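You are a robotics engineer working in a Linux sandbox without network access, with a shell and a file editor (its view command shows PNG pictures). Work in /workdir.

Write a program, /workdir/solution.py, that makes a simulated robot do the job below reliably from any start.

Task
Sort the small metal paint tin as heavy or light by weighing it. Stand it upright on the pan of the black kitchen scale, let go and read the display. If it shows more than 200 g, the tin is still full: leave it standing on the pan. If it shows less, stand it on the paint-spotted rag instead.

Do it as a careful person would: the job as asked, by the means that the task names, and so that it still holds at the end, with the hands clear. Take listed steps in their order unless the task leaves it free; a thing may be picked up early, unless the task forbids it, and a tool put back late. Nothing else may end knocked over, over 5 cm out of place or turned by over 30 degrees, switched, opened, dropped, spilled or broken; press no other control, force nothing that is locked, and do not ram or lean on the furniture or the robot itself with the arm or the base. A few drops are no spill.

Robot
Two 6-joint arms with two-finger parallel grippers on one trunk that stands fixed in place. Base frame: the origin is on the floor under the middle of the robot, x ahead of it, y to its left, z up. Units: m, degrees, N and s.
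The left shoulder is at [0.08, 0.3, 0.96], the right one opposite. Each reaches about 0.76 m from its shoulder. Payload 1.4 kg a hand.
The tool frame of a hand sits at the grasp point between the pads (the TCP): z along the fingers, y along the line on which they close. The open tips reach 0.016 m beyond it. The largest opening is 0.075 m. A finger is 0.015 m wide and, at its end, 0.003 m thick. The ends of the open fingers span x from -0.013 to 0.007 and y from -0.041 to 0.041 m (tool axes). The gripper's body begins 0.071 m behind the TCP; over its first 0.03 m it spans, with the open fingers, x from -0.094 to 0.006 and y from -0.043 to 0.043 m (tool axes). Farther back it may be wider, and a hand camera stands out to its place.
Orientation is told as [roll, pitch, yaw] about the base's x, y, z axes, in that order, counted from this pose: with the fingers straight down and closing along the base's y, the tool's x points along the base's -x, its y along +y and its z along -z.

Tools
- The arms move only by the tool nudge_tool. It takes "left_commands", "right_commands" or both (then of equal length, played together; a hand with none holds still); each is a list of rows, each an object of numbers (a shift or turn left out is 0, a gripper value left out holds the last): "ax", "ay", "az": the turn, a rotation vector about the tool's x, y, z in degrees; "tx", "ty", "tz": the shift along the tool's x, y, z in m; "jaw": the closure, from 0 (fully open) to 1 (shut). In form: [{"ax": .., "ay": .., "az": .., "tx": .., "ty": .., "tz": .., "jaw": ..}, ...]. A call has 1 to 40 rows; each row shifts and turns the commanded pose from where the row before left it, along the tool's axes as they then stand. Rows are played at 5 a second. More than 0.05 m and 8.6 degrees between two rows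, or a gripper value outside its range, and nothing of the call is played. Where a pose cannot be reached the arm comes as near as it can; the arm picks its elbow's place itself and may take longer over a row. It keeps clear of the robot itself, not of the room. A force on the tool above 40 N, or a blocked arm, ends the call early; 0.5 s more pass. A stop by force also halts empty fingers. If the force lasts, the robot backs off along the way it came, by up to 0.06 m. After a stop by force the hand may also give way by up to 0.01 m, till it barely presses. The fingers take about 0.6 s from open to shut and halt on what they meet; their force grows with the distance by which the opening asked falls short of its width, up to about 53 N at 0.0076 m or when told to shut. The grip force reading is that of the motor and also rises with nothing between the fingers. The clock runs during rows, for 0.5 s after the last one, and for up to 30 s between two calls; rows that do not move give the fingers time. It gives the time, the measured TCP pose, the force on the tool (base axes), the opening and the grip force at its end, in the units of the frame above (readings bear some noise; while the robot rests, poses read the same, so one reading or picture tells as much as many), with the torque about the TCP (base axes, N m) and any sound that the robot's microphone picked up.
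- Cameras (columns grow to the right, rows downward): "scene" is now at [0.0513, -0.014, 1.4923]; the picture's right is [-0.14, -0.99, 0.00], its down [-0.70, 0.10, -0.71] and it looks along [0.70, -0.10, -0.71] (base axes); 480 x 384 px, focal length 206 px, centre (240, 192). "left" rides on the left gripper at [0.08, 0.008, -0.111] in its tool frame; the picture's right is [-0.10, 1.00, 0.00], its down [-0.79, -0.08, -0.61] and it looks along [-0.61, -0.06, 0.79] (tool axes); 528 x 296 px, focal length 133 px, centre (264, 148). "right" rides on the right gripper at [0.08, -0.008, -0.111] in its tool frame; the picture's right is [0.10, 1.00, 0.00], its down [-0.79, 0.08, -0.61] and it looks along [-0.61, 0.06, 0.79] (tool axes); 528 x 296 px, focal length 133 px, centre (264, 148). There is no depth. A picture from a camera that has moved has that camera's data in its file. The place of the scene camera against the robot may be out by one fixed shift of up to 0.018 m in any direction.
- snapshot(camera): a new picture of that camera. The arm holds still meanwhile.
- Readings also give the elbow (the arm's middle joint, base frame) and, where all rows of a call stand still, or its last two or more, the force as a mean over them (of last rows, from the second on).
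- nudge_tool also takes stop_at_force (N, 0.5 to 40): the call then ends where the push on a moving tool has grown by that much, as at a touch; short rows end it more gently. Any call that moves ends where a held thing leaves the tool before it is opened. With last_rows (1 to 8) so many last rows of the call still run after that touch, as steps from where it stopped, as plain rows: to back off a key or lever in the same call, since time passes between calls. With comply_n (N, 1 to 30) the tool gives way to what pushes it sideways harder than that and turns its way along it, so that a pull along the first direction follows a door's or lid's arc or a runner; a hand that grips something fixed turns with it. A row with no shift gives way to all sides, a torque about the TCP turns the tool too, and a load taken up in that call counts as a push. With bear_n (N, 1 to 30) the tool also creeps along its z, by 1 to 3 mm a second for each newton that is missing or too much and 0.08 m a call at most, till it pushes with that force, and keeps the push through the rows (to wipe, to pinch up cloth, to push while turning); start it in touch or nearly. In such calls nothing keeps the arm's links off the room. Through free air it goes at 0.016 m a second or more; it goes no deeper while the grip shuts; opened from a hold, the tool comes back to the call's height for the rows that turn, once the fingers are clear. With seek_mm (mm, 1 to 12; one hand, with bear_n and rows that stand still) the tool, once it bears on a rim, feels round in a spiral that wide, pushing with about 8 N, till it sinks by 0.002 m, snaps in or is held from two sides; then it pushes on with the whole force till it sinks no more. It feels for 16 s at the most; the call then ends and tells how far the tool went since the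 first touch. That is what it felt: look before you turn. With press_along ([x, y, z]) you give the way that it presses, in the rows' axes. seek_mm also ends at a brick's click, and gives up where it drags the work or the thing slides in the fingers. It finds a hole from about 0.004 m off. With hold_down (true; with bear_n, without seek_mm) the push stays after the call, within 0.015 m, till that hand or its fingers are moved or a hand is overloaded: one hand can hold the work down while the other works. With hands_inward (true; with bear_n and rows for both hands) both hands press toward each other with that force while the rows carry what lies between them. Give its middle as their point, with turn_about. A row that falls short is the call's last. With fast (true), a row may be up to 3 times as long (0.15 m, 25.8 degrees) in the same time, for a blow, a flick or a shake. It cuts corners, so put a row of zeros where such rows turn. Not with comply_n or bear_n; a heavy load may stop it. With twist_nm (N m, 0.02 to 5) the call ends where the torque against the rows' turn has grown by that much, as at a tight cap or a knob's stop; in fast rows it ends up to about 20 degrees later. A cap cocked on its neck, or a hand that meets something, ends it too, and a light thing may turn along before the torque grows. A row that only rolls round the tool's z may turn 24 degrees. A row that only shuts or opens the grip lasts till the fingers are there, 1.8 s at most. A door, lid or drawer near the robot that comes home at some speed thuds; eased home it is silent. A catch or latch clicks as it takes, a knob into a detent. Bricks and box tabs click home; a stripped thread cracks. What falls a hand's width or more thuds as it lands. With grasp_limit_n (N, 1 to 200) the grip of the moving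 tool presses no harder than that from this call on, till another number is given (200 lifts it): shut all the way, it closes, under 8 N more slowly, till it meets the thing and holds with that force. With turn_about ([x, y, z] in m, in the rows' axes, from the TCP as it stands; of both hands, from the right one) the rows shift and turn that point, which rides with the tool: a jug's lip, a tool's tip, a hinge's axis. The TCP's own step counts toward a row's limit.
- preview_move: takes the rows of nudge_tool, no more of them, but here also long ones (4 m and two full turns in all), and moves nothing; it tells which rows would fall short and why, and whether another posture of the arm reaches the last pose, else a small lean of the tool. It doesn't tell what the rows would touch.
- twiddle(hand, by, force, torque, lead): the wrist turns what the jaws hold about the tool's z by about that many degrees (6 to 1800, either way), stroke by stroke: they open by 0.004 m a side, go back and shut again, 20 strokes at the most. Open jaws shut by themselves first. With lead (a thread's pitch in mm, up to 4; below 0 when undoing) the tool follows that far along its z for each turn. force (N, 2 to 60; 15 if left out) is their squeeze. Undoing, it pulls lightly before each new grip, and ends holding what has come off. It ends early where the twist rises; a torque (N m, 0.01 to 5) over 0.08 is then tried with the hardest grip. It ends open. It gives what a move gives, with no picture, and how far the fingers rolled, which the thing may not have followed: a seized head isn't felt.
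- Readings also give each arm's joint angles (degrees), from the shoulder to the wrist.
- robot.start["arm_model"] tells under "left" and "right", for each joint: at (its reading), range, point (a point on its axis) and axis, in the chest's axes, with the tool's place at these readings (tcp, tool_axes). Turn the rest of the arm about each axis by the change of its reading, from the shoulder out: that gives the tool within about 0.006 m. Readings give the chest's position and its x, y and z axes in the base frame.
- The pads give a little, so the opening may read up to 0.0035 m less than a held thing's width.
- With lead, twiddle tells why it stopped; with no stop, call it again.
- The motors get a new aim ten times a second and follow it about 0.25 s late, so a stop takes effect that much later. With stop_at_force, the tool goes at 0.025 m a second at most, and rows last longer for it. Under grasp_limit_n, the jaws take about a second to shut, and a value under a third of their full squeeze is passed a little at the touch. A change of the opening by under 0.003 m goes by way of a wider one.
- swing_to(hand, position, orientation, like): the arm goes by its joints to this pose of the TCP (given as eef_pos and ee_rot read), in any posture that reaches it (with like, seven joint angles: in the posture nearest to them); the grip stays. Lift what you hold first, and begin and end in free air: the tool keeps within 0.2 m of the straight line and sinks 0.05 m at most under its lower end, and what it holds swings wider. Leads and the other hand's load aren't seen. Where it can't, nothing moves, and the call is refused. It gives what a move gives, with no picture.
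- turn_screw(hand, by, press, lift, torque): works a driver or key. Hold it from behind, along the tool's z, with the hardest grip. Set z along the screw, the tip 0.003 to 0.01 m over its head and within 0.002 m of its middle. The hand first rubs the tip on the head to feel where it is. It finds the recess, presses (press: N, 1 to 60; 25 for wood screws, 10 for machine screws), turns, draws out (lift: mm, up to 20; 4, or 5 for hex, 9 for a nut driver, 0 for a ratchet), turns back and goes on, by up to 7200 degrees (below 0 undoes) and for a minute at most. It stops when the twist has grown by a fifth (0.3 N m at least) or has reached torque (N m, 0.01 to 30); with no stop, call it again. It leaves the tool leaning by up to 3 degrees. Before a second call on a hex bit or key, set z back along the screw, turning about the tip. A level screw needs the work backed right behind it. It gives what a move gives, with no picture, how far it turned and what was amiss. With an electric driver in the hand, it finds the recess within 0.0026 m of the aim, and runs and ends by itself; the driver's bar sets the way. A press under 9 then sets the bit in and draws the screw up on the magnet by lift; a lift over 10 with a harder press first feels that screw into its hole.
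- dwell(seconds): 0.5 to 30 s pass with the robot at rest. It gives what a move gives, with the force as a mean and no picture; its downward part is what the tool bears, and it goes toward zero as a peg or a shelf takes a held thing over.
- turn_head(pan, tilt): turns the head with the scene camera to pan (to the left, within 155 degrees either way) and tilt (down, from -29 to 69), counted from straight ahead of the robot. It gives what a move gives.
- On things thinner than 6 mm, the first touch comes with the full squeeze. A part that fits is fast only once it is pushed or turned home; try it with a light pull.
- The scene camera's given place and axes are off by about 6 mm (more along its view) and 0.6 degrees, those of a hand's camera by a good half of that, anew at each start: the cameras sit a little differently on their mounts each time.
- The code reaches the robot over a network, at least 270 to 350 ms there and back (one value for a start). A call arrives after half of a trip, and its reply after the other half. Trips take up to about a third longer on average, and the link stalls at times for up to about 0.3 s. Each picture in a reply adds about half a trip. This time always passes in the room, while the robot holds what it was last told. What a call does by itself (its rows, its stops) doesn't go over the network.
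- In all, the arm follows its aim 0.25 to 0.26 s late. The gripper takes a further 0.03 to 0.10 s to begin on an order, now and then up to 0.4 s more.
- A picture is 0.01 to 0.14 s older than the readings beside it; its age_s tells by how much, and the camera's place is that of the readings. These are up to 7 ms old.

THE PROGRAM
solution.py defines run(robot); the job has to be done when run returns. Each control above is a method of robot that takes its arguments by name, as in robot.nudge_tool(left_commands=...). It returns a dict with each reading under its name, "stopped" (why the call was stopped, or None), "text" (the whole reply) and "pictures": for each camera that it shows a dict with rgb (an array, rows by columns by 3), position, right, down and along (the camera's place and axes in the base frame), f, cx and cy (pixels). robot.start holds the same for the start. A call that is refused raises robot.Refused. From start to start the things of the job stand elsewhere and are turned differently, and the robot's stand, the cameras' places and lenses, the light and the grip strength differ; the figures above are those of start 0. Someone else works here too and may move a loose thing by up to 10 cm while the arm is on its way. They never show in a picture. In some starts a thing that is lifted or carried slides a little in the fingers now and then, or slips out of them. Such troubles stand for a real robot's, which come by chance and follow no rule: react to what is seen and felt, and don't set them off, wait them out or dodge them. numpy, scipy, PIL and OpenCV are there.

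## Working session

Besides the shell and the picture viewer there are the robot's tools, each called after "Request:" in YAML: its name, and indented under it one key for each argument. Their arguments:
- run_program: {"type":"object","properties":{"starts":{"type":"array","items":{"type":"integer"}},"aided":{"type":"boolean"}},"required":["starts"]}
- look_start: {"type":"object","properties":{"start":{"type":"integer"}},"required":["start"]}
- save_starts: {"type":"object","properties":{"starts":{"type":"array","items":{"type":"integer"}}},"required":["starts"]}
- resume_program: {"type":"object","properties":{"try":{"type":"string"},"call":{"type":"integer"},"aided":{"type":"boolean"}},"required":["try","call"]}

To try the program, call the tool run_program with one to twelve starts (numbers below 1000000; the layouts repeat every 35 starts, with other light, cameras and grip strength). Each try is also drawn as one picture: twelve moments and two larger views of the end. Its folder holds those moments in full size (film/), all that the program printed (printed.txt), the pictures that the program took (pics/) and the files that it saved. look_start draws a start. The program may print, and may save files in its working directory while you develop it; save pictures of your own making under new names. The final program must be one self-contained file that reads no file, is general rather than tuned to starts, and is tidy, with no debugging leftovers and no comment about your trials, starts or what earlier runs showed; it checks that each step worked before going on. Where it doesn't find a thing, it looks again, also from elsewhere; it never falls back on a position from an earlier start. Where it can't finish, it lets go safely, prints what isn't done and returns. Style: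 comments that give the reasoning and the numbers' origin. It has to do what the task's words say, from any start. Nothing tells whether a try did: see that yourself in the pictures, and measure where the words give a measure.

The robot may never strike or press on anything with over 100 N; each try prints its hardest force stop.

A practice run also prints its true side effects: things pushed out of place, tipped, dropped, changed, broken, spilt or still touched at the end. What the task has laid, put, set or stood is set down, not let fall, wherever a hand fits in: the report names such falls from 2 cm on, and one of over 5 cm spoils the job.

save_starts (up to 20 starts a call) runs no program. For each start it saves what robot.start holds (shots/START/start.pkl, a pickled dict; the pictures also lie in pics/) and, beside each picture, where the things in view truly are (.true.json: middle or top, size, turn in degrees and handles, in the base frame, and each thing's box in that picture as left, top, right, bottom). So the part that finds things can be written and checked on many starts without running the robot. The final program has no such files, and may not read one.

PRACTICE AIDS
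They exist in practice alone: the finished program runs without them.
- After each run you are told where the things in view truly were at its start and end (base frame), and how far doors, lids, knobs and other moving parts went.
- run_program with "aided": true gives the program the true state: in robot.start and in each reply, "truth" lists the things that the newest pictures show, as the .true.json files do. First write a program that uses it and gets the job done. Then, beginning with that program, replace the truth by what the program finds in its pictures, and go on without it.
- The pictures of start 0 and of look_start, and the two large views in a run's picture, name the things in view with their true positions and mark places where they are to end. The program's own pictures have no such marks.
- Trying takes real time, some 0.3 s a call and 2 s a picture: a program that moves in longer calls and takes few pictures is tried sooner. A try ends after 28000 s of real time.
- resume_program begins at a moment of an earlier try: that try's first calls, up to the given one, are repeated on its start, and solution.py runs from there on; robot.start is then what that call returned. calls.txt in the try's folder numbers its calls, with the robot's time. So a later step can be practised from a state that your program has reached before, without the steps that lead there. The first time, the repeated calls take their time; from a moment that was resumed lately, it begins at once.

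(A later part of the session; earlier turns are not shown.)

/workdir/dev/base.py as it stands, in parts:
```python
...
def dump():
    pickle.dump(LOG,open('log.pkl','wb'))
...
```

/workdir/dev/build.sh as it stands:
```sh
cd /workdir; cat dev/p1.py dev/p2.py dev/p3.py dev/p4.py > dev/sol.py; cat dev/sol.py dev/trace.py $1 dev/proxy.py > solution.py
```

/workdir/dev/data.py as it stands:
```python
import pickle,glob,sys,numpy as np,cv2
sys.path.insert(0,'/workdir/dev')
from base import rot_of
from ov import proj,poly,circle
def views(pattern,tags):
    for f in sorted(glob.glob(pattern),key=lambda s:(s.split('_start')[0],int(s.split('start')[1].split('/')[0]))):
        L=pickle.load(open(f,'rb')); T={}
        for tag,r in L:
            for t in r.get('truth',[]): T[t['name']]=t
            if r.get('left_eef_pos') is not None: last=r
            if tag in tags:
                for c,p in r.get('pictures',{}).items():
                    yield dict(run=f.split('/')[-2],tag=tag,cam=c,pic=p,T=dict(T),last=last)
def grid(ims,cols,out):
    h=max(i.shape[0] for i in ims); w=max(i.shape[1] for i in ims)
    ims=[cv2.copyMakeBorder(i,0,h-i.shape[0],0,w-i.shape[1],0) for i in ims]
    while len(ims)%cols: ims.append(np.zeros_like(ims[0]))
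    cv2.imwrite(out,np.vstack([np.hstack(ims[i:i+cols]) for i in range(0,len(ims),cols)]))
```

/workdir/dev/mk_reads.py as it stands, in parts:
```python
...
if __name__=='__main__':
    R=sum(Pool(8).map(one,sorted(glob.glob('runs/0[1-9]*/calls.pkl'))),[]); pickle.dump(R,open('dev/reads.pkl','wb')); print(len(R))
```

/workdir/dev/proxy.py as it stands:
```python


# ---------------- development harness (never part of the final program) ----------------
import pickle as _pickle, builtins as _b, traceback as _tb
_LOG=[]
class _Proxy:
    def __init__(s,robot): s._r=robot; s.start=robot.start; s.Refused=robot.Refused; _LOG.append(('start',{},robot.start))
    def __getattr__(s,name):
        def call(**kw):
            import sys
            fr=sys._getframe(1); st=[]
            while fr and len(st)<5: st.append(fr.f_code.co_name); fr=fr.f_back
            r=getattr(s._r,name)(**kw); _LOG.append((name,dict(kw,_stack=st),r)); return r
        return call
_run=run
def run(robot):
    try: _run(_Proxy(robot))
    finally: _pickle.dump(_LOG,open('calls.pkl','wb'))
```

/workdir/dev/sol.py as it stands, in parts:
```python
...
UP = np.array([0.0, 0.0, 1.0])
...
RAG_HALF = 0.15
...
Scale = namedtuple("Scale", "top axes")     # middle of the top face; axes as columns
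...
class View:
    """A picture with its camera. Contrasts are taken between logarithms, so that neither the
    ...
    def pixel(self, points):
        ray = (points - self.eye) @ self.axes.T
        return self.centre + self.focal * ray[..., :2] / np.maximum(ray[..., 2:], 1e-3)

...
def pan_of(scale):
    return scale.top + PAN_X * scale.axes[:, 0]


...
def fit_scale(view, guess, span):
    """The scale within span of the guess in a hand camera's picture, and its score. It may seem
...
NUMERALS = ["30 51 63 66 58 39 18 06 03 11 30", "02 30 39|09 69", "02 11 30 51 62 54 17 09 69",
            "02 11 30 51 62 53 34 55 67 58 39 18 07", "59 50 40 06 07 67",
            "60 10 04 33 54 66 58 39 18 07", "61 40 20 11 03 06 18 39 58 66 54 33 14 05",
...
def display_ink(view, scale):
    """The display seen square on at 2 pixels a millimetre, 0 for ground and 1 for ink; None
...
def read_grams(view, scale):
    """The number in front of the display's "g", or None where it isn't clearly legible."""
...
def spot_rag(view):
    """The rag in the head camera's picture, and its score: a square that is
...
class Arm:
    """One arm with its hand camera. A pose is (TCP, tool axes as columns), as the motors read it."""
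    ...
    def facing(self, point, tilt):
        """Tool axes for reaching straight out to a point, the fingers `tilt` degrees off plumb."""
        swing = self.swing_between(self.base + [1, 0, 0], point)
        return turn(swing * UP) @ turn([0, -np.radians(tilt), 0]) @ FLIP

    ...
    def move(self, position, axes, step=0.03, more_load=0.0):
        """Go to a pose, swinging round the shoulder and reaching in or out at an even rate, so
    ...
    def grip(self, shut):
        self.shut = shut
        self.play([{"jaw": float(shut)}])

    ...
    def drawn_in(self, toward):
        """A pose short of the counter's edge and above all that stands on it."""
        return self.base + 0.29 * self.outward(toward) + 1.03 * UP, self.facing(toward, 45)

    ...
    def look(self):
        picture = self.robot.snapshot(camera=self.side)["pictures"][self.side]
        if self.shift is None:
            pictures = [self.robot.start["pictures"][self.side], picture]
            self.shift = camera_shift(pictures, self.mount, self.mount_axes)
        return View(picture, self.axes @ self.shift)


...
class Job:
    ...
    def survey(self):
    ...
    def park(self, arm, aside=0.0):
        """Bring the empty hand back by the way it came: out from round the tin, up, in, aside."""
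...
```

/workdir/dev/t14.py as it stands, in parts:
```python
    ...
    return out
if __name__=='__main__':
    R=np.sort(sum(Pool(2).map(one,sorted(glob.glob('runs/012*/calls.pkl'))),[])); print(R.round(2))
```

```bash
cd /workdir && cat runs/014_start3/notes.txt | cut -c1-120
```

```text
  4   7.6 HEAD scale 1.05 [ 722.7 -115.1]
  4   7.6 HEAD tin 3.97 [-40.5 230.9] [-40. 229.]
  7  18.1 appro l [ 136.7  -16.7 -135.7] [-1.6 -2.3] 5.12  T [698 101 905] 0
  8  18.1 HEAD tin 3.65 [-39.5 230.6] [-40. 229.]
 10  24.4 line_ l [ 63.    0.1 -45. ] [-0.1 -0.3] 4.17  T [698 101 905] 0
 12  27.4 line_ l [ 25.3   4.7 -49.2] [ 0.5 -2.5] 4.24  T [698 101 905] 0
 14  29.9 line_ l [ 25.4   1.6 -50.2] [ 2.4 -2.2] 4.07  T [698 101 905] 0
 16  33.5 take  l [ -8.1   1.3 -48.5] [ 1.6 -1. ] 4.24  T [698 101 905] 0
 18  36.4 take  l [ -9.    1.5 -48.9] [ 2.2 -0.4] 4.23 w 0.0708 N 0.0 T [699 101 906] 0
 18  36.4 TAKEN left 57 [  1.6 -17.9  13.3]
 20  40.4 bring l [-10.7   1.1 -48.5] [ 4.2 -0.2] 4.22 w 0.0708 N 3.3 T [684 107 930] 2
 22  43.3 bring l [ -8.5   1.3 -48.7] [ 1.9 -0.1] 4.34 w 0.0708 N 3.0 T [688 106 945] 0
 24  46.2 bring l [ -9.6   0.6 -49.2] [3.  0.4] 4.46 w 0.0708 N 2.9 T [682  88 948] 1
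 26  49.3 bring l [ -9.4   0.8 -49.4] [2.9 0.4] 4.22 w 0.0708 N 2.3 T [665  29 945] 0
 31  60.2 DOWN 0.6
 36  69.9 HEAD scale 1.05 [ 722.7 -115.2]
 36  69.9 HEAD tin 4.27 [-68.6 155.4] [-68. 154.]
 39  78.5 appro r [ 124.8   -7.2 -142.5] [-0.9 -1.6] 4.09  T [670  26 905] 0
 40  78.5 HEAD tin 3.53 [-69.5 158.1] [-68. 154.]
 42  85.0 line_ r [ 68.    1.1 -54.9] [0.3 0.2] 2.64  T [670  26 905] 0
 44  88.0 line_ r [ 25.1   2.4 -57.5] [ 2.3 -0.2] 3.45  T [670  26 905] 0
 46  90.7 line_ r [ 24.7   0.2 -57. ] [2.4 0.2] 3.39  T [670  26 905] 0
 48  94.2 take  r [ -9.7  -0.4 -55.3] [2.3 0.7] 3.50  T [670  26 905] 0
 50  97.2 take  r [ -9.8   0.4 -55.4] [2.1 0.9] 3.42 w 0.0699 N 0.0 T [670  27 906] 0
 50  97.2 TAKEN right 63 [-1.3 -9.5  7.4]
 57 113.3 HEAD scale 1.05 [ 723.1 -115.2]
 57 113.3 HEAD tin 4.17 [-80.5 151.4] [-79. 150.]
 60 121.8 appro r [ 129.8    0.5 -148.2] [-0.9 -0.9] 4.20  T [659  22 905] 0
 61 121.8 HEAD tin 4.14 [-80.2 150.6] [-79. 150.]
 63 127.9 line_ r [ 69.5  -1.8 -55.8] [-0.6  0.5] 2.50  T [659  22 905] 0
 65 130.8 line_ r [ 25.6   1.8 -59.6] [2.2 0.4] 3.36  T [659  22 905] 0
 67 133.1 line_ r [ 25.3   2.6 -52.8] [ 2.  -0.1] 3.38  T [659  22 905] 0
 69 135.6 line_ r [ 24.4  -0.5 -53.2] [ 2.1 -0.1] 3.41  T [659  22 905] 0
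 71 139.2 take  r [-10.   -0.9 -56.7] [2.  0.3] 3.41  T [659  22 905] 0
 73 142.2 take  r [ -9.7   0.5 -56.7] [1.3 0.8] 3.38 w 0.0702 N 0.0 T [658  24 906] 0
 73 142.2 TAKEN right 63 [-4.9 -8.8  8.7]
 80 158.4 HEAD scale 1.05 [ 722.9 -115.1]
 80 158.4 HEAD tin 4.10 [-92.1 148.1] [-91. 147.]
 83 166.5 appro r [ 132.7   -6.4 -149.4] [-0.9 -0.9] 4.17  T [647  19 905] 0
 84 166.5 HEAD tin 3.99 [-92.4 148.6] [-91. 147.]
 86 172.8 line_ r [ 68.3  -3.2 -53.2] [0.1 0.6] 2.69  T [647  19 905] 0
 88 175.7 line_ r [ 26.1  -1.3 -55.6] [2.4 0.1] 3.36  T [647  19 905] 0
 90 179.2 take  r [-10.2  -0.4 -54.8] [2.6 1.3] 3.45  T [647  19 905] 0
 92 182.1 take  r [ -9.8   0.7 -54.5] [1.7 0.6] 3.39 w 0.0699 N 0.0 T [647  20 905] 0
 92 182.1 TAKEN right 63 [-1.6 -8.4  7.2]
 94 186.0 bring r [-12.8   0.3 -54.7] [4.6 0.7] 3.58 w 0.0699 N 3.2 T [632  12 928] 2
 96 188.9 bring r [ -9.9   0.2 -55.3] [2. 1.] 3.49 w 0.0699 N 3.0 T [638  15 949] 0
 98 191.6 bring r [-10.6  -0.1 -55.1] [2.3 1. ] 3.57 w 0.0699 N 3.0 T [647   2 948] 0
100 194.7 bring r [-10.7   0.1 -55. ] [2.5 1. ] 3.47 w 0.0699 N 3.1 T [687 -65 948] 0
102 197.9 bring r [-11.4   0.5 -56.8] [-1.2  0.5] 3.33 w 0.0692 N 3.5 T [ 723 -128  948] 3
103 197.9 HEAD scale 0.92 [ 723.3 -114.8]
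108 210.3 DOWN 2.2
113 219.8 HEAD scale 0.99 [ 722.6 -115.3]
113 219.8 HEAD tin 3.58 [-11.9   1.7] [-11.   1.]
116 228.0 appro r [ 127.    -4.9 -150.3] [ 6.2 -0.3] 3.70  T [ 727 -127  923] 0
117 228.0 HEAD tin 3.33 [-11.9   1.1] [-11.   1.]
119 234.1 scale 0.93
119 234.1 read 314
121 236.9 scale 0.94
121 236.9 read 314
126 247.3 HEAD scale 0.99 [ 722.6 -115.3]
126 247.3 HEAD tin 3.55 [-11.9   1.7] [-11.   1.]
```

```bash
cd /workdir && for s in 17 18 6; do echo == $s; grep -v 'line_\| scale 0\| scale 1' runs/014_start$s/notes.txt | cut -c1-120; done
```

```text
== 17
  4   7.6 HEAD tin 4.41 [ 48.7 205.2] [ 52. 210.]
  7  16.0 appro l [ 120.2   17.4 -160.9] [-2. -1.] 4.83  T [747 170 905] 0
  8  16.0 HEAD tin 3.77 [ 48.4 204.9] [ 52. 210.]
 18  34.5 take  l [-10.9  -1.6 -62.7] [4.3 2.1] 3.99  T [747 170 905] 0
 20  37.5 take  l [-11.1  -1.6 -62.6] [4.4 1.7] 3.97 w 0.0697 N 0.0 T [748 170 906] 0
 20  37.5 TAKEN left 66 [ -7.8  15.1 -10.3]
 22  41.5 bring l [-14.4  -1.8 -62.5] [7.3 2.6] 4.11 w 0.0697 N 3.0 T [731 172 923] 2
 24  44.8 bring l [-12.1  -1.4 -62.9] [5.2 2.1] 4.01 w 0.0697 N 3.0 T [736 171 944] 0
 26  47.6 bring l [-12.   -1.2 -63.7] [5.5 1.8] 4.07 w 0.0697 N 2.7 T [732 152 946] 1
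 28  50.8 bring l [-12.5  -1.4 -63.2] [5.9 2.2] 4.10 w 0.0697 N 3.3 T [714  89 941] 0
 30  54.0 bring l [-11.   -1.6 -63. ] [4.3 2.1] 3.97 w 0.0697 N 3.7 T [701  29 948] 1
 32  57.6 bring l [ -8.4  -1.4 -64.4] [2.  1.8] 3.93 w 0.0697 N 2.5 T [683 -29 944] 2
 38  69.8 DOWN 1.0
 43  80.0 HEAD tin 4.29 [-14.4   8.4] [-9.  8.]
 46  88.3 appro r [ 129.2    5.3 -142.9] [ 6.4 -0.3] 3.74  T [686 -32 923] 0
 47  88.3 HEAD tin 3.65 [-14.8   7.9] [-9.  8.]
 49  94.4 read 314
 51  97.6 read 314
 56 108.3 HEAD tin 4.34 [-14.4   8.3] [-9.  8.]
== 18
  4   7.3 HEAD tin 4.11 [-32.3 174.6] [-29. 175.]
  7  17.1 appro l [ 146.2  -17.5 -149.5] [ 3.1 -6.7] 5.31  T [659 -16 905] 0
  8  17.1 HEAD tin 4.14 [-32.5 174.8] [-29. 175.]
 18  34.6 take  l [ -7.8   2.1 -49.8] [ 2.1 -2.7] 4.53  T [659 -16 905] 0
 20  37.5 take  l [ -8.3   4.1 -50. ] [ 2.  -5.3] 4.42 w 0.0706 N 0.0 T [660 -15 905] 0
 20  37.5 TAKEN left 57 [  6.5 -24.8   2.2]
 22  41.5 bring l [-11.2   3.1 -49.6] [ 5.4 -2.2] 4.45 w 0.0706 N 2.7 T [645  -7 928] 2
 24  44.4 bring l [ -9.4   3.6 -50.4] [ 3.5 -2.3] 4.44 w 0.0706 N 2.6 T [650  -9 942] 0
 26  47.0 bring l [-10.3   3.3 -49.9] [ 4.6 -2.3] 4.47 w 0.0706 N 3.7 T [634   4 934] 1
 28  49.4 bring l [ -8.9   3.8 -51. ] [ 2.8 -2.4] 4.45 w 0.0706 N 3.6 T [634   4 948] 1
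 30  52.2 bring l [ -8.6   3.5 -50.5] [ 2.4 -2.4] 4.36 w 0.0705 N 3.2 T [593  41 949] 1
 36  64.5 DOWN -1.0
 41  73.7 HEAD tin 4.19 [-92.8 227.3] [-88. 230.]
 44  82.0 appro r [ 116.   -12.4 -140.5] [-3.  -4.2] 4.25  T [600  39 905] 0
 45  82.0 HEAD tin 2.58 [-95.5 228.6] [-88. 230.]
 55  99.2 take  r [ -9.6   5.5 -46.7] [ 1.5 -4.1] 3.40  T [600  39 905] 0
 57 102.1 take  r [ -9.4   5.  -47.2] [ 1.3 -4.3] 3.41 w 0.0703 N 0.0 T [600  39 906] 0
 57 102.1 TAKEN right 51 [ -4.1 -19.3  10.3]
 59 105.8 bring r [ -9.8   4.7 -46.4] [ 2.4 -6.7] 3.33 w 0.0703 N 3.2 T [587  31 934] 2
 61 108.5 bring r [ -9.    5.3 -46.6] [ 0.8 -5. ] 3.29 w 0.0703 N 2.7 T [589  33 942] 0
 63 111.2 bring r [ -9.3   5.3 -46.6] [ 1.3 -4.6] 3.30 w 0.0703 N 2.8 T [594  17 939] 1
 65 114.3 bring r [-10.2   4.4 -47.4] [ 2.5 -6.6] 3.61 w 0.0703 N 2.6 T [625 -52 938] 1
 67 117.4 bring r [-10.    4.1 -47.3] [ 2.6 -6.5] 3.55 w 0.0703 N 2.6 T [ 653 -118  943] 0
 69 120.5 bring r [ -9.9   4.4 -45.8] [-1.2 -5.1] 3.40 w 0.0703 N 2.9 T [ 683 -186  946] 0
 75 131.6 DOWN 0.7
 80 140.1 HEAD tin 3.82 [-2.9  7.8] [0. 6.]
 83 147.3 appro r [ 129.3  -14.  -152.7] [ 6.5 -3. ] 4.01  T [ 688 -185  923] 0
 84 147.3 HEAD tin 2.59 [-2.8  8.3] [0. 6.]
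 86 152.7 read 314
 88 155.7 read 314
 93 165.4 HEAD tin 3.83 [-2.8  8. ] [0. 6.]
== 6
  4   7.2 HEAD tin 4.65 [-80.8 147.8] [-80. 143.]
  7  15.2 appro r [ 117.    -4.6 -142.5] [-2.  -2.4] 4.56  T [608 -75 905] 0
  8  15.2 HEAD tin 3.97 [-80.8 149.4] [-80. 143.]
 14  28.1 take  r [ -3.5   2.4 -46.9] [ 0.6 -2. ] 3.48  T [608 -75 905] 0
 16  31.1 take  r [ -3.8   2.3 -46.8] [ 0.2 -2.2] 3.48 w 0.0712 N 0.0 T [608 -75 906] 0
 16  31.1 TAKEN right 48 [-9.9 -8.3  7. ]
 18  35.1 bring r [ -5.6   2.  -46.3] [ 1.9 -2.7] 3.53 w 0.0712 N 3.2 T [593 -80 932] 2
 20  38.0 bring r [ -4.    2.8 -47. ] [ 0.1 -2.6] 3.71 w 0.0712 N 3.0 T [598 -78 944] 0
 22  40.8 bring r [ -3.3   2.4 -46.4] [-0.8 -2.6] 3.75 w 0.0712 N 2.6 T [610 -92 949] 0
 24  43.9 bring r [ -5.3   2.4 -45.9] [ 0.1 -3.1] 3.50 w 0.0712 N 3.2 T [ 646 -158  942] 1
 26  47.1 bring r [ -4.3   2.9 -48. ] [ 1.9 -1.9] 3.40 w 0.0712 N 3.5 T [ 689 -222  948] 0
 32  59.5 DOWN -0.7
 37  68.0 HEAD tin 4.04 [1.6 1.5] [ 2. -3.]
 40  75.2 appro r [ 123.1    0.8 -148.2] [ 6.2 -3.4] 4.39  T [ 690 -221  923] 0
 41  75.2 HEAD tin 3.64 [1.2 1. ] [ 2. -3.]
 43  81.4 read 314
 45  84.5 read 314
 50  94.3 HEAD tin 4.00 [1.8 1.6] [ 2. -3.]
```

```bash
cd /workdir && python - <<'E'
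import pickle
L=pickle.load(open('/workdir/runs/014_start3/calls.pkl','rb'))
for i in (49,51,52,72,74,75,91,93,95):
    n,kw,r=L[i]
    if n=='nudge_tool': print(i,len(kw['right_commands']),r['clock'],r['right_eef_pos'],r['right_wrist_force'],r['right_grip_width'],r['right_gripper_force'],r['stopped'],[t for t in r.get('truth') or [] if 'tin' in t['name'].split()], [l for l in r['text'].split('\n') if 'sound' in l or 'heard' in l])
print(L[51][2]['text'])
L=pickle.load(open('/workdir/runs/010_start4/calls.pkl','rb'))
for i in (23,25):
    n,kw,r=L[i]
    print(i,len(kw['right_commands']),r['clock'],r['right_eef_pos'],r['right_wrist_force'],r['right_grip_width'],r['right_gripper_force'],r['stopped'])
E
sed -n 48,56p runs/014_start3/calls.txt; ls runs/014_start3/pics | tr '\n' ' ' | cut -c1-1500
```

```text
49 1 97.2 [0.6765, 0.0355, 0.9329] [-6.8, -4.4, -0.2] 0.0699 60.3 None [{'name': 'small enamel tin', 'centre': [0.67, 0.027, 0.906], 'size': [0.072, 0.072, 0.071], 'yaw': 90.0, 'tilt': 0, 'foot_top_z': [0.87, 0.941]}] []
51 9 101.5 [0.6703, 0.0311, 0.9914] [-0.8, 0.6, -0.1] 0.0 40.1 stopped in row 9 (right hand): the held thing left the tool; the commanded pose is now the measured one [{'name': 'small enamel tin', 'centre': [0.659, 0.022, 0.905], 'size': [0.072, 0.072, 0.071], 'yaw': 90.0, 'tilt': 0, 'foot_top_z': [0.87, 0.941]}] []
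52 1 103.1 [0.6707, 0.0313, 0.9919] [-1.5, -1.5, -0.6] 0.0752 0.1 None [{'name': 'small enamel tin', 'centre': [0.659, 0.022, 0.905], 'size': [0.072, 0.072, 0.071], 'yaw': 90.0, 'tilt': 0, 'foot_top_z': [0.87, 0.941]}] []
72 1 142.2 [0.6649, 0.0328, 0.9343] [-4.8, -2.9, 0.1] 0.0702 59.8 None [{'name': 'small enamel tin', 'centre': [0.658, 0.024, 0.906], 'size': [0.072, 0.072, 0.071], 'yaw': 90.0, 'tilt': 0, 'foot_top_z': [0.87, 0.941]}] []
74 9 146.6 [0.6602, 0.0309, 0.9989] [1.1, 0.7, 0.1] 0.0 44.2 stopped in row 9 (right hand): the held thing left the tool; the commanded pose is now the measured one [{'name': 'small enamel tin', 'centre': [0.647, 0.019, 0.905], 'size': [0.072, 0.072, 0.071], 'yaw': 90.0, 'tilt': 0, 'foot_top_z': [0.87, 0.941]}] []
75 1 148.0 [0.6601, 0.031, 0.999] [3.3, 1.8, 1.6] 0.075 0.1 None [{'name': 'small enamel tin', 'centre': [0.647, 0.019, 0.905], 'size': [0.072, 0.072, 0.071], 'yaw': 90.0, 'tilt': 0, 'foot_top_z': [0.87, 0.941]}] []
91 1 182.1 [0.6538, 0.0281, 0.9317] [-5.7, -3.8, 0.1] 0.0699 59.4 None [{'name': 'small enamel tin', 'centre': [0.647, 0.02, 0.905], 'size': [0.072, 0.072, 0.071], 'yaw': 90.0, 'tilt': 0, 'foot_top_z': [0.87, 0.941]}] []
93 9 186.0 [0.6406, 0.0208, 0.9564] [0.6, 1.3, -6.0] 0.0699 59.7 None [{'name': 'small enamel tin', 'centre': [0.632, 0.012, 0.928], 'size': [0.072, 0.072, 0.071], 'yaw': 90.0, 'tilt': 2, 'foot_top_z': [0.89, 0.965]}] []
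95 4 188.9 [0.645, 0.0233, 0.9781] [1.9, 0.3, -4.7] 0.0699 59.9 None [{'name': 'small enamel tin', 'centre': [0.638, 0.015, 0.949], 'size': [0.072, 0.072, 0.071], 'yaw': 90.0, 'tilt': 0, 'foot_top_z': [0.913, 0.985]}] []
clock: 101.5
left_eef_pos: [0.3496, 0.3006, 1.0277]
left_ee_rot: [0.2, -44.3, -0.4]
left_wrist_force: [-0.3, -1.9, 0.6]
left_wrist_torque: [0.0, 0.0, -0.05]
left_grip_width: 0.075
left_gripper_force: 0.1
left_joint angles: [-0.2, -26.2, 0.0, 122.3, 39.6, 89.8, -0.4]
left_elbow: [-0.0364, 0.3018, 1.1977]
right_eef_pos: [0.6703, 0.0311, 0.9914]
right_ee_rot: [-0.7, -66.0, 29.4]
right_wrist_force: [-0.8, 0.6, -0.1]
right_wrist_torque: [-0.07, 0.07, 0.0]
right_grip_width: 0.0
right_gripper_force: 40.1
right_joint angles: [28.4, 57.1, 0.0, 40.8, 16.0, 89.8, -0.4]
right_elbow: [0.2767, -0.1829, 1.1015]
right joints allow a turn about the tool's z of: [120.0, -110.0]
chest position: [-0.0001, 0.0, 0.96]
chest axes: [[1.0, 0.0, 0.0], [0.0, 1.0, 0.0], [0.0, 0.0, 1.0]]
head pan, tilt: [5.0, 45.1]
stopped in row 9 (right hand): the held thing left the tool; the commanded pose is now the measured one
23 1 39.9 [0.5017, 0.1041, 0.939] [-4.2, -3.8, 0.6] 0.0712 49.8 None
25 6 43.7 [0.5016, 0.1045, 0.9821] [0.0, -0.6, 0.1] 0.0002 34.7 stopped in row 6 (right hand): the held thing left the tool; the commanded pose is now the measured one
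48 94.6 s snapshot
49 97.2 s nudge_tool
50 97.6 s snapshot
51 101.5 s nudge_tool
52 103.1 s nudge_tool
53 105.4 s nudge_tool
54 107.5 s nudge_tool
55 110.9 s nudge_tool
56 113.3 s nudge_tool
000_left.json 000_left.png 000_right.json 000_right.png 000_scene.json 000_scene.png 005_scene.json 005_scene.png 009_left.json 009_left.png 010_scene.json 010_scene.png 012_left.json 012_left.png 015_left.json 015_left.png 017_left.json 017_left.png 020_left.json 020_left.png 022_left.json 022_left.png 025_left.json 025_left.png 027_left.json 027_left.png 030_left.json 030_left.png 032_left.json 032_left.png 046_scene.json 046_scene.png 050_right.json 050_right.png 051_scene.json 051_scene.png 053_right.json 053_right.png 056_right.json 056_right.png 058_right.json 058_right.png 061_right.json 061_right.png 063_right.json 063_right.png 073_scene.json 073_scene.png 077_right.json 077_right.png 078_scene.json 078_scene.png 080_right.json 080_right.png 083_right.json 083_right.png 085_right.json 085_right.png 087_right.json 087_right.png 090_right.json 090_right.png 092_right.json 092_right.png 101_scene.json 101_scene.png 104_right.json 104_right.png 105_scene.json 105_scene.png 107_right.json 107_right.png 109_right.json 109_right.png 112_right.json 112_right.png 114_right.json 114_right.png 116_right.json 116_right.png 119_right.json 119_right.png 121_right.json 121_right.png 123_right.json 123_right.png 125_right.json 125_right.png 126_scene.json 126_scene.png 137_scene.json 137_scene.png 140_right.json 140_right.png 141_scene.json 141_scene.png 143_right.json 143_right.png 145_right.json 145_right.png 151_scene.json 151_scene.png 
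```

```bash
cd /workdir && cat > dev/x2.py <<'E'

def run(robot):
    j=Job(robot); view,tin,scale=j.survey(); arm=j.arms[0]
    p=pan_of(scale)-0.025*scale.axes[:,0]
    arm.move(*arm.drawn_in(p)); arm.grip(True); axes=arm.facing(p,25)
    arm.move(p+0.09*UP,axes,0.02)
    sc,s=fit_scale(arm.look(),scale,(0.04,0.04,0.025)); p=pan_of(sc)-0.025*sc.axes[:,0]
    out=[]
    for d in list(np.arange(-0.02,0.045,0.003))+list(np.arange(0.045,-0.02,-0.005)):
        arm.move(p-d*UP,axes,0.01); v=arm.look()
        out.append((len(_LOG)-1,arm.axes@arm.shift,tuple(sc)))
    _pickle.dump(out,open('digits.pkl','wb'))
    arm.move(p+0.09*UP,axes,0.02); arm.grip(False); j.park(arm)
E
sh dev/build.sh dev/x2.py
```

```text
(no output)
```

Request:
run_program:
  starts: [0]

```text
start 0: the program crashed; ended at 46 s after 33 calls; force stops 0; side effects: scale is still touched; picture: runs/015_start0/film.png
truly, at the start (base frame, m): small enamel tin middle [0.535, 0.139, 0.905], turned -119.0 degrees; kitchen scale pan top [0.584, -0.09, 0.888], turned -90.0 degrees; paint palette middle [0.546, 0.25, 0.875], turned 0.0 degrees; kitchen scale tare button middle [0.48, -0.145, 0.889], slid to -0.0 (shut 0.0, open 0.002); measuring jug middle [0.546, 0.43, 0.942], turned 90.0 degrees; lid middle [0.535, 0.139, 0.943], turned -119.0 degrees; painted sheet middle [0.63, -0.41, 0.87], its own corners [[0.696, -0.52, 0.87], [0.711, -0.31, 0.871], [0.564, -0.3, 0.87], [0.549, -0.51, 0.87]], 100% lying open; kitchen scale middle [0.566, -0.09, 0.879], turned -90.0 degrees; left cupboard door middle [0.509, 0.349, 0.491], turned to 0.0 degrees (shut 0.0, open 108.0); top drawer middle [0.694, -0.57, 0.744], slid to 0.0 (shut 0.0, open 0.445)
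truly, at the end (base frame, m): small enamel tin middle [0.535, 0.139, 0.905], turned -119.0 degrees; kitchen scale pan top [0.584, -0.09, 0.888], turned -90.0 degrees; kitchen scale middle [0.566, -0.09, 0.879], turned -90.0 degrees; kitchen scale tare button middle [0.48, -0.145, 0.889], slid to -0.0 (shut 0.0, open 0.002); lid middle [0.535, 0.139, 0.943], turned -119.0 degrees; measuring jug middle [0.546, 0.43, 0.942], turned 90.0 degrees; paint palette middle [0.546, 0.25, 0.875], turned 0.0 degrees; painted sheet middle [0.63, -0.41, 0.87], its own corners [[0.696, -0.52, 0.87], [0.711, -0.31, 0.871], [0.564, -0.3, 0.87], [0.549, -0.51, 0.87]], 100% lying open; jar of brushes middle [0.939, -0.092, 0.945], turned 0.0 degrees; brush pot middle [0.91, 0.1, 0.945], turned 0.0 degrees; art brush middle [0.958, -0.085, 0.996], turned 18.0 degrees; right cupboard door middle [0.509, -0.049, 0.491], turned to 0.0 degrees (shut 0.0, open 108.0); art brush middle [0.922, 0.095, 0.978], turned 3.0 degrees; art brush middle [0.922, 0.105, 0.978], turned -2.0 degrees
truly, parts that move: kitchen scale tare button slides from 0 (shut) to 2 (open) mm: -0 at the start, -0 to -0 on the way, -0 at the end; left cupboard door turns from 0 (shut) to 108 (open) degrees: 0 at the start, 0 to 0 on the way, 0 at the end; top drawer slides from 0 (shut) to 445 (open) mm: 0 at the start, 0 to 0 on the way, 0 at the end; right cupboard door turns from 0 (shut) to 108 (open) degrees: 0 at the start, 0 to 0 on the way, 0 at the end
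Traceback (most recent call last):
  File "solution.py", line 990, in run
    try: _run(_Proxy(robot))
         ~~~~^^^^^^^^^^^^^^^
  File "solution.py", line 970, in run
    arm.move(p-d*UP,axes,0.01); v=arm.look()
    ~~~~~~~~^^^^^^^^^^^^^^^^^^
  File "solution.py", line 553, in move
    self.command(path)
    ~~~~~~~~~~~~^^^^^^
  File "solution.py", line 528, in command
    self.play(rows[first:first + 40])
    ~~~~~~~~~^^^^^^^^^^^^^^^^^^^^^^^^
  File "solution.py", line 512, in play
    raise Trouble(reply["stopped"])
<run_path>.Trouble: stopped in row 4 (right hand): the arm was blocked (hand on something outside); the commanded pose is now the measured one
```

```bash
cd /workdir && python - <<'E'
import pickle,sys,cv2,numpy as np
sys.path.insert(0,'dev')
from data import grid
L=pickle.load(open('runs/015_start0/calls.pkl','rb'))
print([ (i,r['right_eef_pos'][2],r['right_wrist_force'][2]) for i,(n,kw,r) in enumerate(L) if n=='nudge_tool'])
sn=[i for i,(n,kw,r) in enumerate(L) if n=='snapshot' and kw['camera']=='right']
ims=[L[i][2]['pictures']['right']['rgb'][:170,130:470,::-1] for i in sn]
grid(ims,4,'view/a.png')
E
```

```text
[(1, 1.0309, 2.2), (2, 1.0308, 2.5), (5, 1.0248, -0.1), (6, 1.0246, -0.3), (7, 0.9762, -3.2), (9, 0.9055, 0.0), (11, 0.905, 1.7), (13, 0.905, 6.3), (15, 0.904, 6.8), (17, 0.9039, 8.9), (19, 0.9035, 9.2), (21, 0.9026, 11.5), (23, 0.9022, 14.5), (25, 0.9015, 19.1), (27, 0.9007, 22.5), (29, 0.8999, 24.6), (31, 0.897, 27.1), (33, 0.9044, 3.3)]
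```

View /workdir/view/a.png

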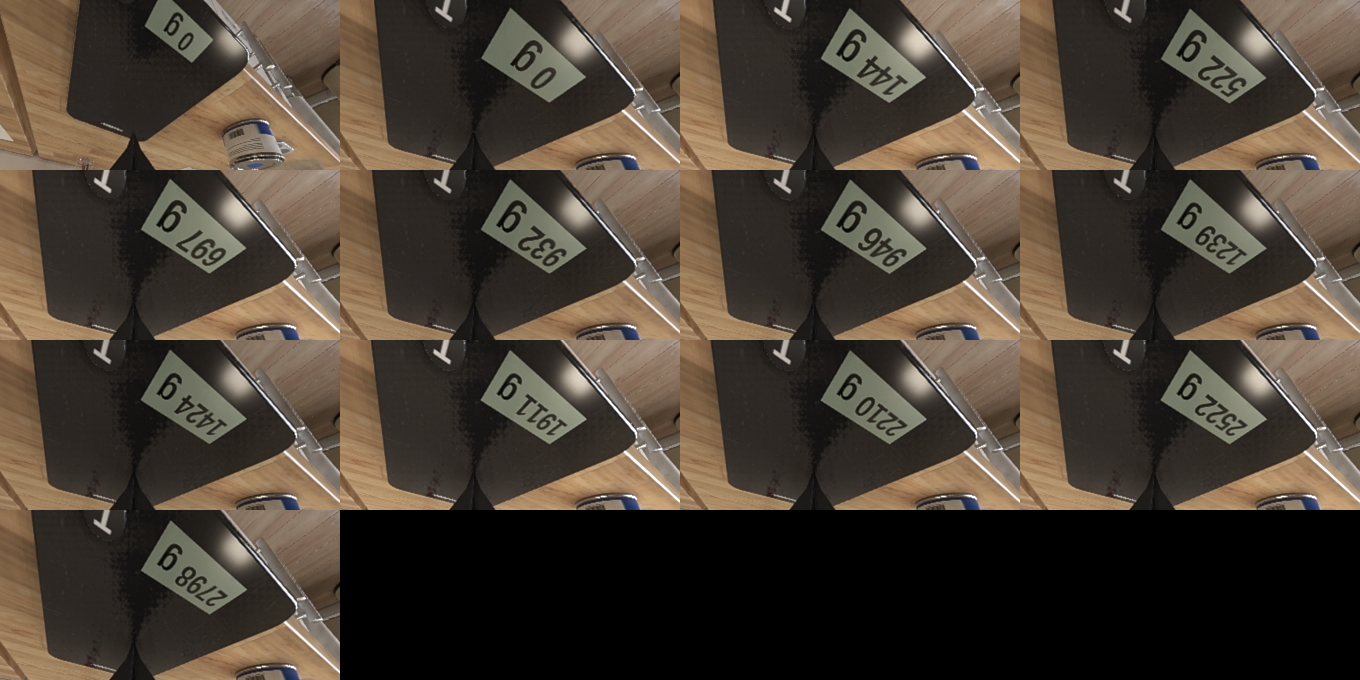

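```bash
cd /workdir && cat > dev/t15.py <<'E'
import pickle,sys,numpy as np,cv2,os
sys.path.insert(0,'/workdir/dev'); import sol as S
from data import grid
L=pickle.load(open('runs/015_start0/calls.pkl','rb'))
class Rb: start=L[0][2]
a=S.Arm(Rb,'right'); sn=[i for i,(n,kw,r) in enumerate(L) if n=='snapshot' and kw['camera']=='right']
lab=[0,0,144,522,697,932,946,1239,1424,1911,2210,2522,2798]
a.shift=np.zeros(3)
if not os.path.exists('dev/dig.pkl'):
    sc=S.Scale(np.array([0.566,-0.09,0.89]),np.eye(3)); out=[]
    for i in sn:
        sc,s=S.fit_scale(S.View(L[i][2]['pictures']['right']),sc,(0.03,0.03,0.015)); out.append(tuple(sc)); print(s)
    pickle.dump(out,open('dev/dig.pkl','wb'))
ims=[]; rng=np.random.default_rng(0)
for i,g,sc in zip(sn,lab,pickle.load(open('dev/dig.pkl','rb'))):
    res=[]
    for blur in (0.01,0.8,1.2,1.6):
        p=dict(L[i][2]['pictures']['right']); p['rgb']=np.clip(cv2.GaussianBlur(p['rgb'].astype('f4'),(0,0),blur)+rng.normal(0,3,p['rgb'].shape),0,255)
        v=S.View(p); r=S.read_grams(v,S.Scale(*sc)); res.append(r); ink=S.display_ink(v,S.Scale(*sc))
        im=np.zeros((46,120),'u1') if ink is None else np.clip(ink*255,0,255).astype('u1')
        im=cv2.copyMakeBorder(cv2.cvtColor(im,cv2.COLOR_GRAY2BGR),14,2,2,2,0,value=(60,0,0)); cv2.putText(im,'%s'%r,(2,11),0,0.4,(0,255,255)); ims.append(im)
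    print(g,res)
grid(ims,8,'view/a.png')
E
python dev/t15.py
```

```text
1.1178179109913937
1.020867282594109
1.0105948089560357
1.0117277207270747
1.0067392851289996
1.0121238612483532
1.0117278802900163
1.0136939956365572
1.021418721070642
1.0213135589025888
1.020452533933763
1.0183454108191694
1.0297419217908386
0 [None, None, None, None]
0 [0, 0, 0, 0]
144 [144, 144, 144, 144]
522 [522, 522, 522, 522]
697 [697, 697, 697, 697]
932 [932, 932, 932, 932]
946 [946, 946, 946, 945]
1239 [1239, 1239, 1239, 1239]
1424 [1424, 1424, 1424, 1424]
1911 [1911, 1911, 1911, 1911]
2210 [2210, 2210, 2210, 2210]
2522 [2522, 2522, 2522, 2522]
2798 [2796, 2796, 2798, 2798]
```

View /workdir/view/a.png

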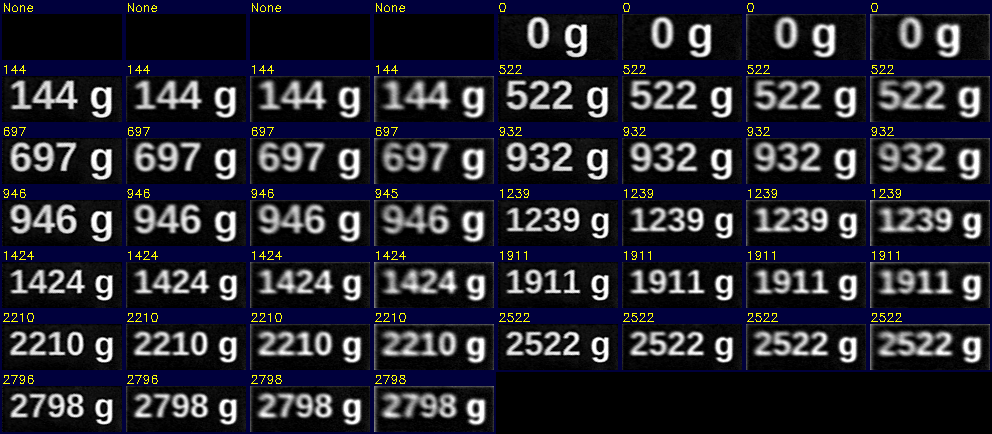

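```bash
cd /workdir && cat > dev/t16.py <<'E'
import pickle,sys,numpy as np,cv2,os
sys.path.insert(0,'/workdir/dev'); import sol as S
from data import grid
np.set_printoptions(precision=2,suppress=True,linewidth=200)
if not os.path.exists('dev/cells.pkl'):
    cells=[]; orig=cv2.getRectSubPix; cur=[]
    def spy(*a): c=orig(*a); cur.append(c); return c
    S.cv2.getRectSubPix=spy
    L=pickle.load(open('runs/015_start0/calls.pkl','rb')); sn=[i for i,(n,kw,r) in enumerate(L) if n=='snapshot' and kw['camera']=='right']
    lab=[0,0,144,522,697,932,946,1239,1424,1911,2210,2522,2798]; rng=np.random.default_rng(0)
    def add(v,sc,g):
        cur.clear(); S.read_grams(v,S.Scale(*sc))
        if len(cur)==len(str(g)): cells.extend(zip(map(int,str(g)),cur))
    for i,g,sc in zip(sn,lab,pickle.load(open('dev/dig.pkl','rb'))):
        for blur in (0.01,0.8,1.2,1.6,2.0):
            p=dict(L[i][2]['pictures']['right']); p['rgb']=np.clip(cv2.GaussianBlur(p['rgb'].astype('f4'),(0,0),blur)+rng.normal(0,3,p['rgb'].shape),0,255)
            add(S.View(p),sc,g)
    for d in pickle.load(open('dev/reads.pkl','rb')): add(S.View(d['pic'],d['shift']),d['scale'],314)
    pickle.dump(cells,open('dev/cells.pkl','wb'))
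cells=pickle.load(open('dev/cells.pkl','rb'))
def pic(strokes,sx,sy,ox,oy,th,bl):
    big=np.zeros((240,192),'u1')
    for st in strokes.split('|'):
        pts=np.array([[int(x),int(y)] for x,y in st.split()])*[sx,sy]+[ox,oy]; cv2.polylines(big,[pts.astype('i4')],False,255,th)
    return cv2.GaussianBlur(cv2.resize(big,S.CELL,interpolation=cv2.INTER_AREA).astype('f4'),(0,0),bl)
def col(p,cs): return np.array([cv2.matchTemplate(c,p,cv2.TM_CCOEFF_NORMED).max() for _,c in cs])
y=np.array([d for d,_ in cells])
def ev(N,par):
    M=np.array([col(pic(s,*par),cells) for s in N]).T; own=M[np.arange(len(y)),y].copy(); M[np.arange(len(y)),y]=-1
    return own,own-M.max(1)
def rep(N,par):
    own,m=ev(N,par); print(par,'own',np.array([own[y==d].mean() for d in range(10)]),'min margin',np.array([m[y==d].min() for d in range(10)]),'min own %.2f'%own.min())
N=list(S.NUMERALS); rep(N,(20,22,36,21,42,1.2))
par=(20,22,36,21,38,1.2)
for d in range(10):
    cs=[c for c in cells if c[0]==d][:15]; best=col(pic(N[d],*par),cs).mean()
    for _ in range(3):
        for k,ch in enumerate(N[d]):
            if not ch.isdigit(): continue
            isx=k+1<len(N[d]) and N[d][k+1].isdigit()
            for dv in(-1,1):
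                v=int(N[d][k])+dv
                if v<0 or v>(6 if isx else 9): continue
                t=N[d][:k]+str(v)+N[d][k+1:]; s=col(pic(t,*par),cs).mean()
                if s>best+0.002: best=s; N[d]=t
print(N); rep(N,par)
ims=[]
for d in range(10): ims.append(cv2.resize(np.clip([c for k,c in cells if k==d][0]*255,0,255).astype('u1'),None,fx=4,fy=4))
for d in range(10): ims.append(cv2.resize(pic(N[d],*par).astype('u1'),None,fx=4,fy=4))
grid(ims,10,'view/a.png')
E
python dev/t16.py
```

```text
(20, 22, 36, 21, 42, 1.2) own [0.89 0.9  0.9  0.76 0.9  0.78 0.83 0.93 0.76 0.85] min margin [ 0.21  0.24  0.18  0.06  0.27  0.17 -0.    0.28 -0.    0.15] min own 0.63
['40 61 63 67 58 39 18 06 03 10 20', '01 30 39|09 69', '01 01 30 61 62 54 17 09 69', '01 00 50 62 61 53 34 55 66 68 39 08 07', '59 50 40 05 07 67', '40 00 04 23 65 67 68 29 08 08', '50 40 10 01 03 07 18 39 68 65 54 33 14 05', '00 60 61 35 29', '24 14 01 10 50 61 62 53 24 05 08 08 39 68 66 65 34', '09 29 49 68 66 62 51 30 01 05 15 46 54 64']
(20, 22, 36, 21, 38, 1.2) own [0.94 0.91 0.92 0.9  0.89 0.88 0.91 0.93 0.91 0.92] min margin [0.22 0.27 0.16 0.17 0.3  0.09 0.08 0.21 0.17 0.2 ] min own 0.74
```

View /workdir/view/a.png

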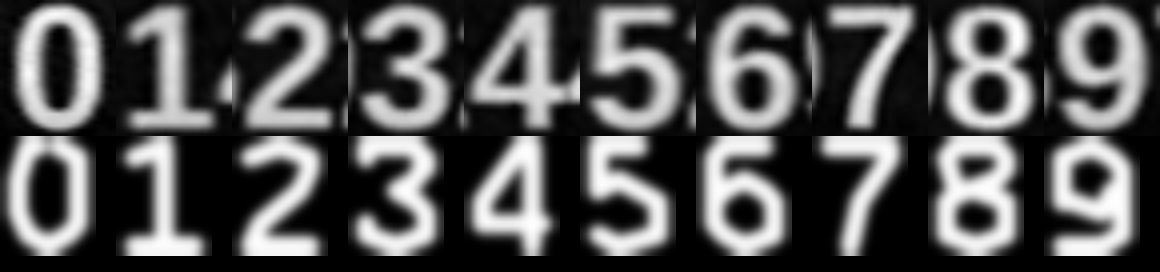

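```bash
cd /workdir && python - <<'E'
src=open('dev/t16.py').read().split("N=list(S.NUMERALS)")[0]
exec(src)
N=["20 40 51 63 66 58 49 29 18 06 03 11 20","01 30 39|09 69","01 20 40 61 62 54 17 09 69","01 10 50 61 53 34 55 66 68 39 08 07","59 50 40 06 07 67","50 00 04 23 54 66 58 39 08","51 40 10 01 03 07 18 39 58 66 54 33 14 05","00 60 61 35 29","34 13 01 10 50 61 53 34 05 08 39 68 65 34","08 29 49 58 66 62 51 30 01 04 15 45 64"]
for par in [(20,22,36,21,38,1.2),(21,22,33,21,38,1.2),(22,22,30,21,38,1.2),(22,22,30,21,40,1.4)]: rep(N,par)
E
```

```text
(20, 22, 36, 21, 38, 1.2) own [0.92 0.91 0.92 0.9  0.89 0.86 0.87 0.93 0.9  0.91] min margin [0.2  0.24 0.15 0.17 0.32 0.17 0.02 0.23 0.1  0.18] min own 0.74
(21, 22, 33, 21, 38, 1.2) own [0.92 0.91 0.92 0.9  0.9  0.86 0.89 0.92 0.9  0.91] min margin [0.22 0.25 0.13 0.18 0.33 0.17 0.04 0.26 0.1  0.18] min own 0.74
(22, 22, 30, 21, 38, 1.2) own [0.9  0.9  0.91 0.9  0.9  0.86 0.89 0.92 0.88 0.89] min margin [0.2  0.25 0.12 0.16 0.33 0.17 0.05 0.29 0.09 0.18] min own 0.74
(22, 22, 30, 21, 40, 1.4) own [0.9  0.91 0.92 0.9  0.91 0.86 0.89 0.92 0.87 0.89] min margin [0.19 0.25 0.13 0.16 0.35 0.16 0.06 0.29 0.08 0.19] min own 0.75
```

```bash
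cd /workdir && cat > dev/t17.py <<'E'
import pickle,sys,glob,numpy as np,cv2
sys.path.insert(0,'/workdir/dev'); import sol as S
from data import grid
from multiprocessing import Pool
def one(a):
    f,i=a; L=pickle.load(open(f,'rb')); v=S.View(L[i][2]['pictures']['scene']); rag,s=S.spot_rag(v)
    im=cv2.resize(v.rgb[...,::-1].astype('u1'),None,fx=2,fy=2,interpolation=cv2.INTER_CUBIC)
    c=rag.middle+np.array([[1,1,0],[1,-1,0],[-1,-1,0],[-1,1,0]])*S.RAG_HALF@rag.axes.T
    cv2.polylines(im,[(v.pixel(c)*2).astype('i4')],True,(0,255,0),1)
    im=im[230:430,200:520].copy(); cv2.putText(im,'%s %.2f'%(f.split('/')[1],s),(2,14),0,0.5,(0,255,255))
    # the same with the rag painted over by wood
    m=np.zeros(v.rgb.shape[:2],'u1'); cv2.fillPoly(m,[v.pixel(rag.middle+1.15*(c-rag.middle)).astype('i4')],255)
    p=dict(L[i][2]['pictures']['scene']); p['rgb']=cv2.inpaint(np.ascontiguousarray(p['rgb']),m,3,cv2.INPAINT_TELEA)
    return im,s,S.spot_rag(S.View(p))[1]
if __name__=='__main__':
    jobs=[(f,4) for f in sorted(glob.glob('runs/01[0-9]*/calls.pkl'))]
    seen=set(); J=[]
    for f,i in jobs[::-1]:
        k=f.split('_')[1]
        if k not in seen: seen.add(k); J.append((f,i))
    R=Pool(2).map(one,J[:16]); print([(round(r[1],2),round(r[2],2)) for r in R]); grid([r[0] for r in R],4,'view/a.png')
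E
python dev/t17.py
```

```text
[(0.44, 0.27), (0.42, 0.28), (0.38, 0.33), (0.36, 0.22), (0.41, 0.22), (0.37, 0.31), (0.48, 0.31), (0.46, 0.26), (0.42, 0.29), (0.44, 0.29), (0.4, 0.25), (0.38, 0.23), (0.44, 0.3)]
```

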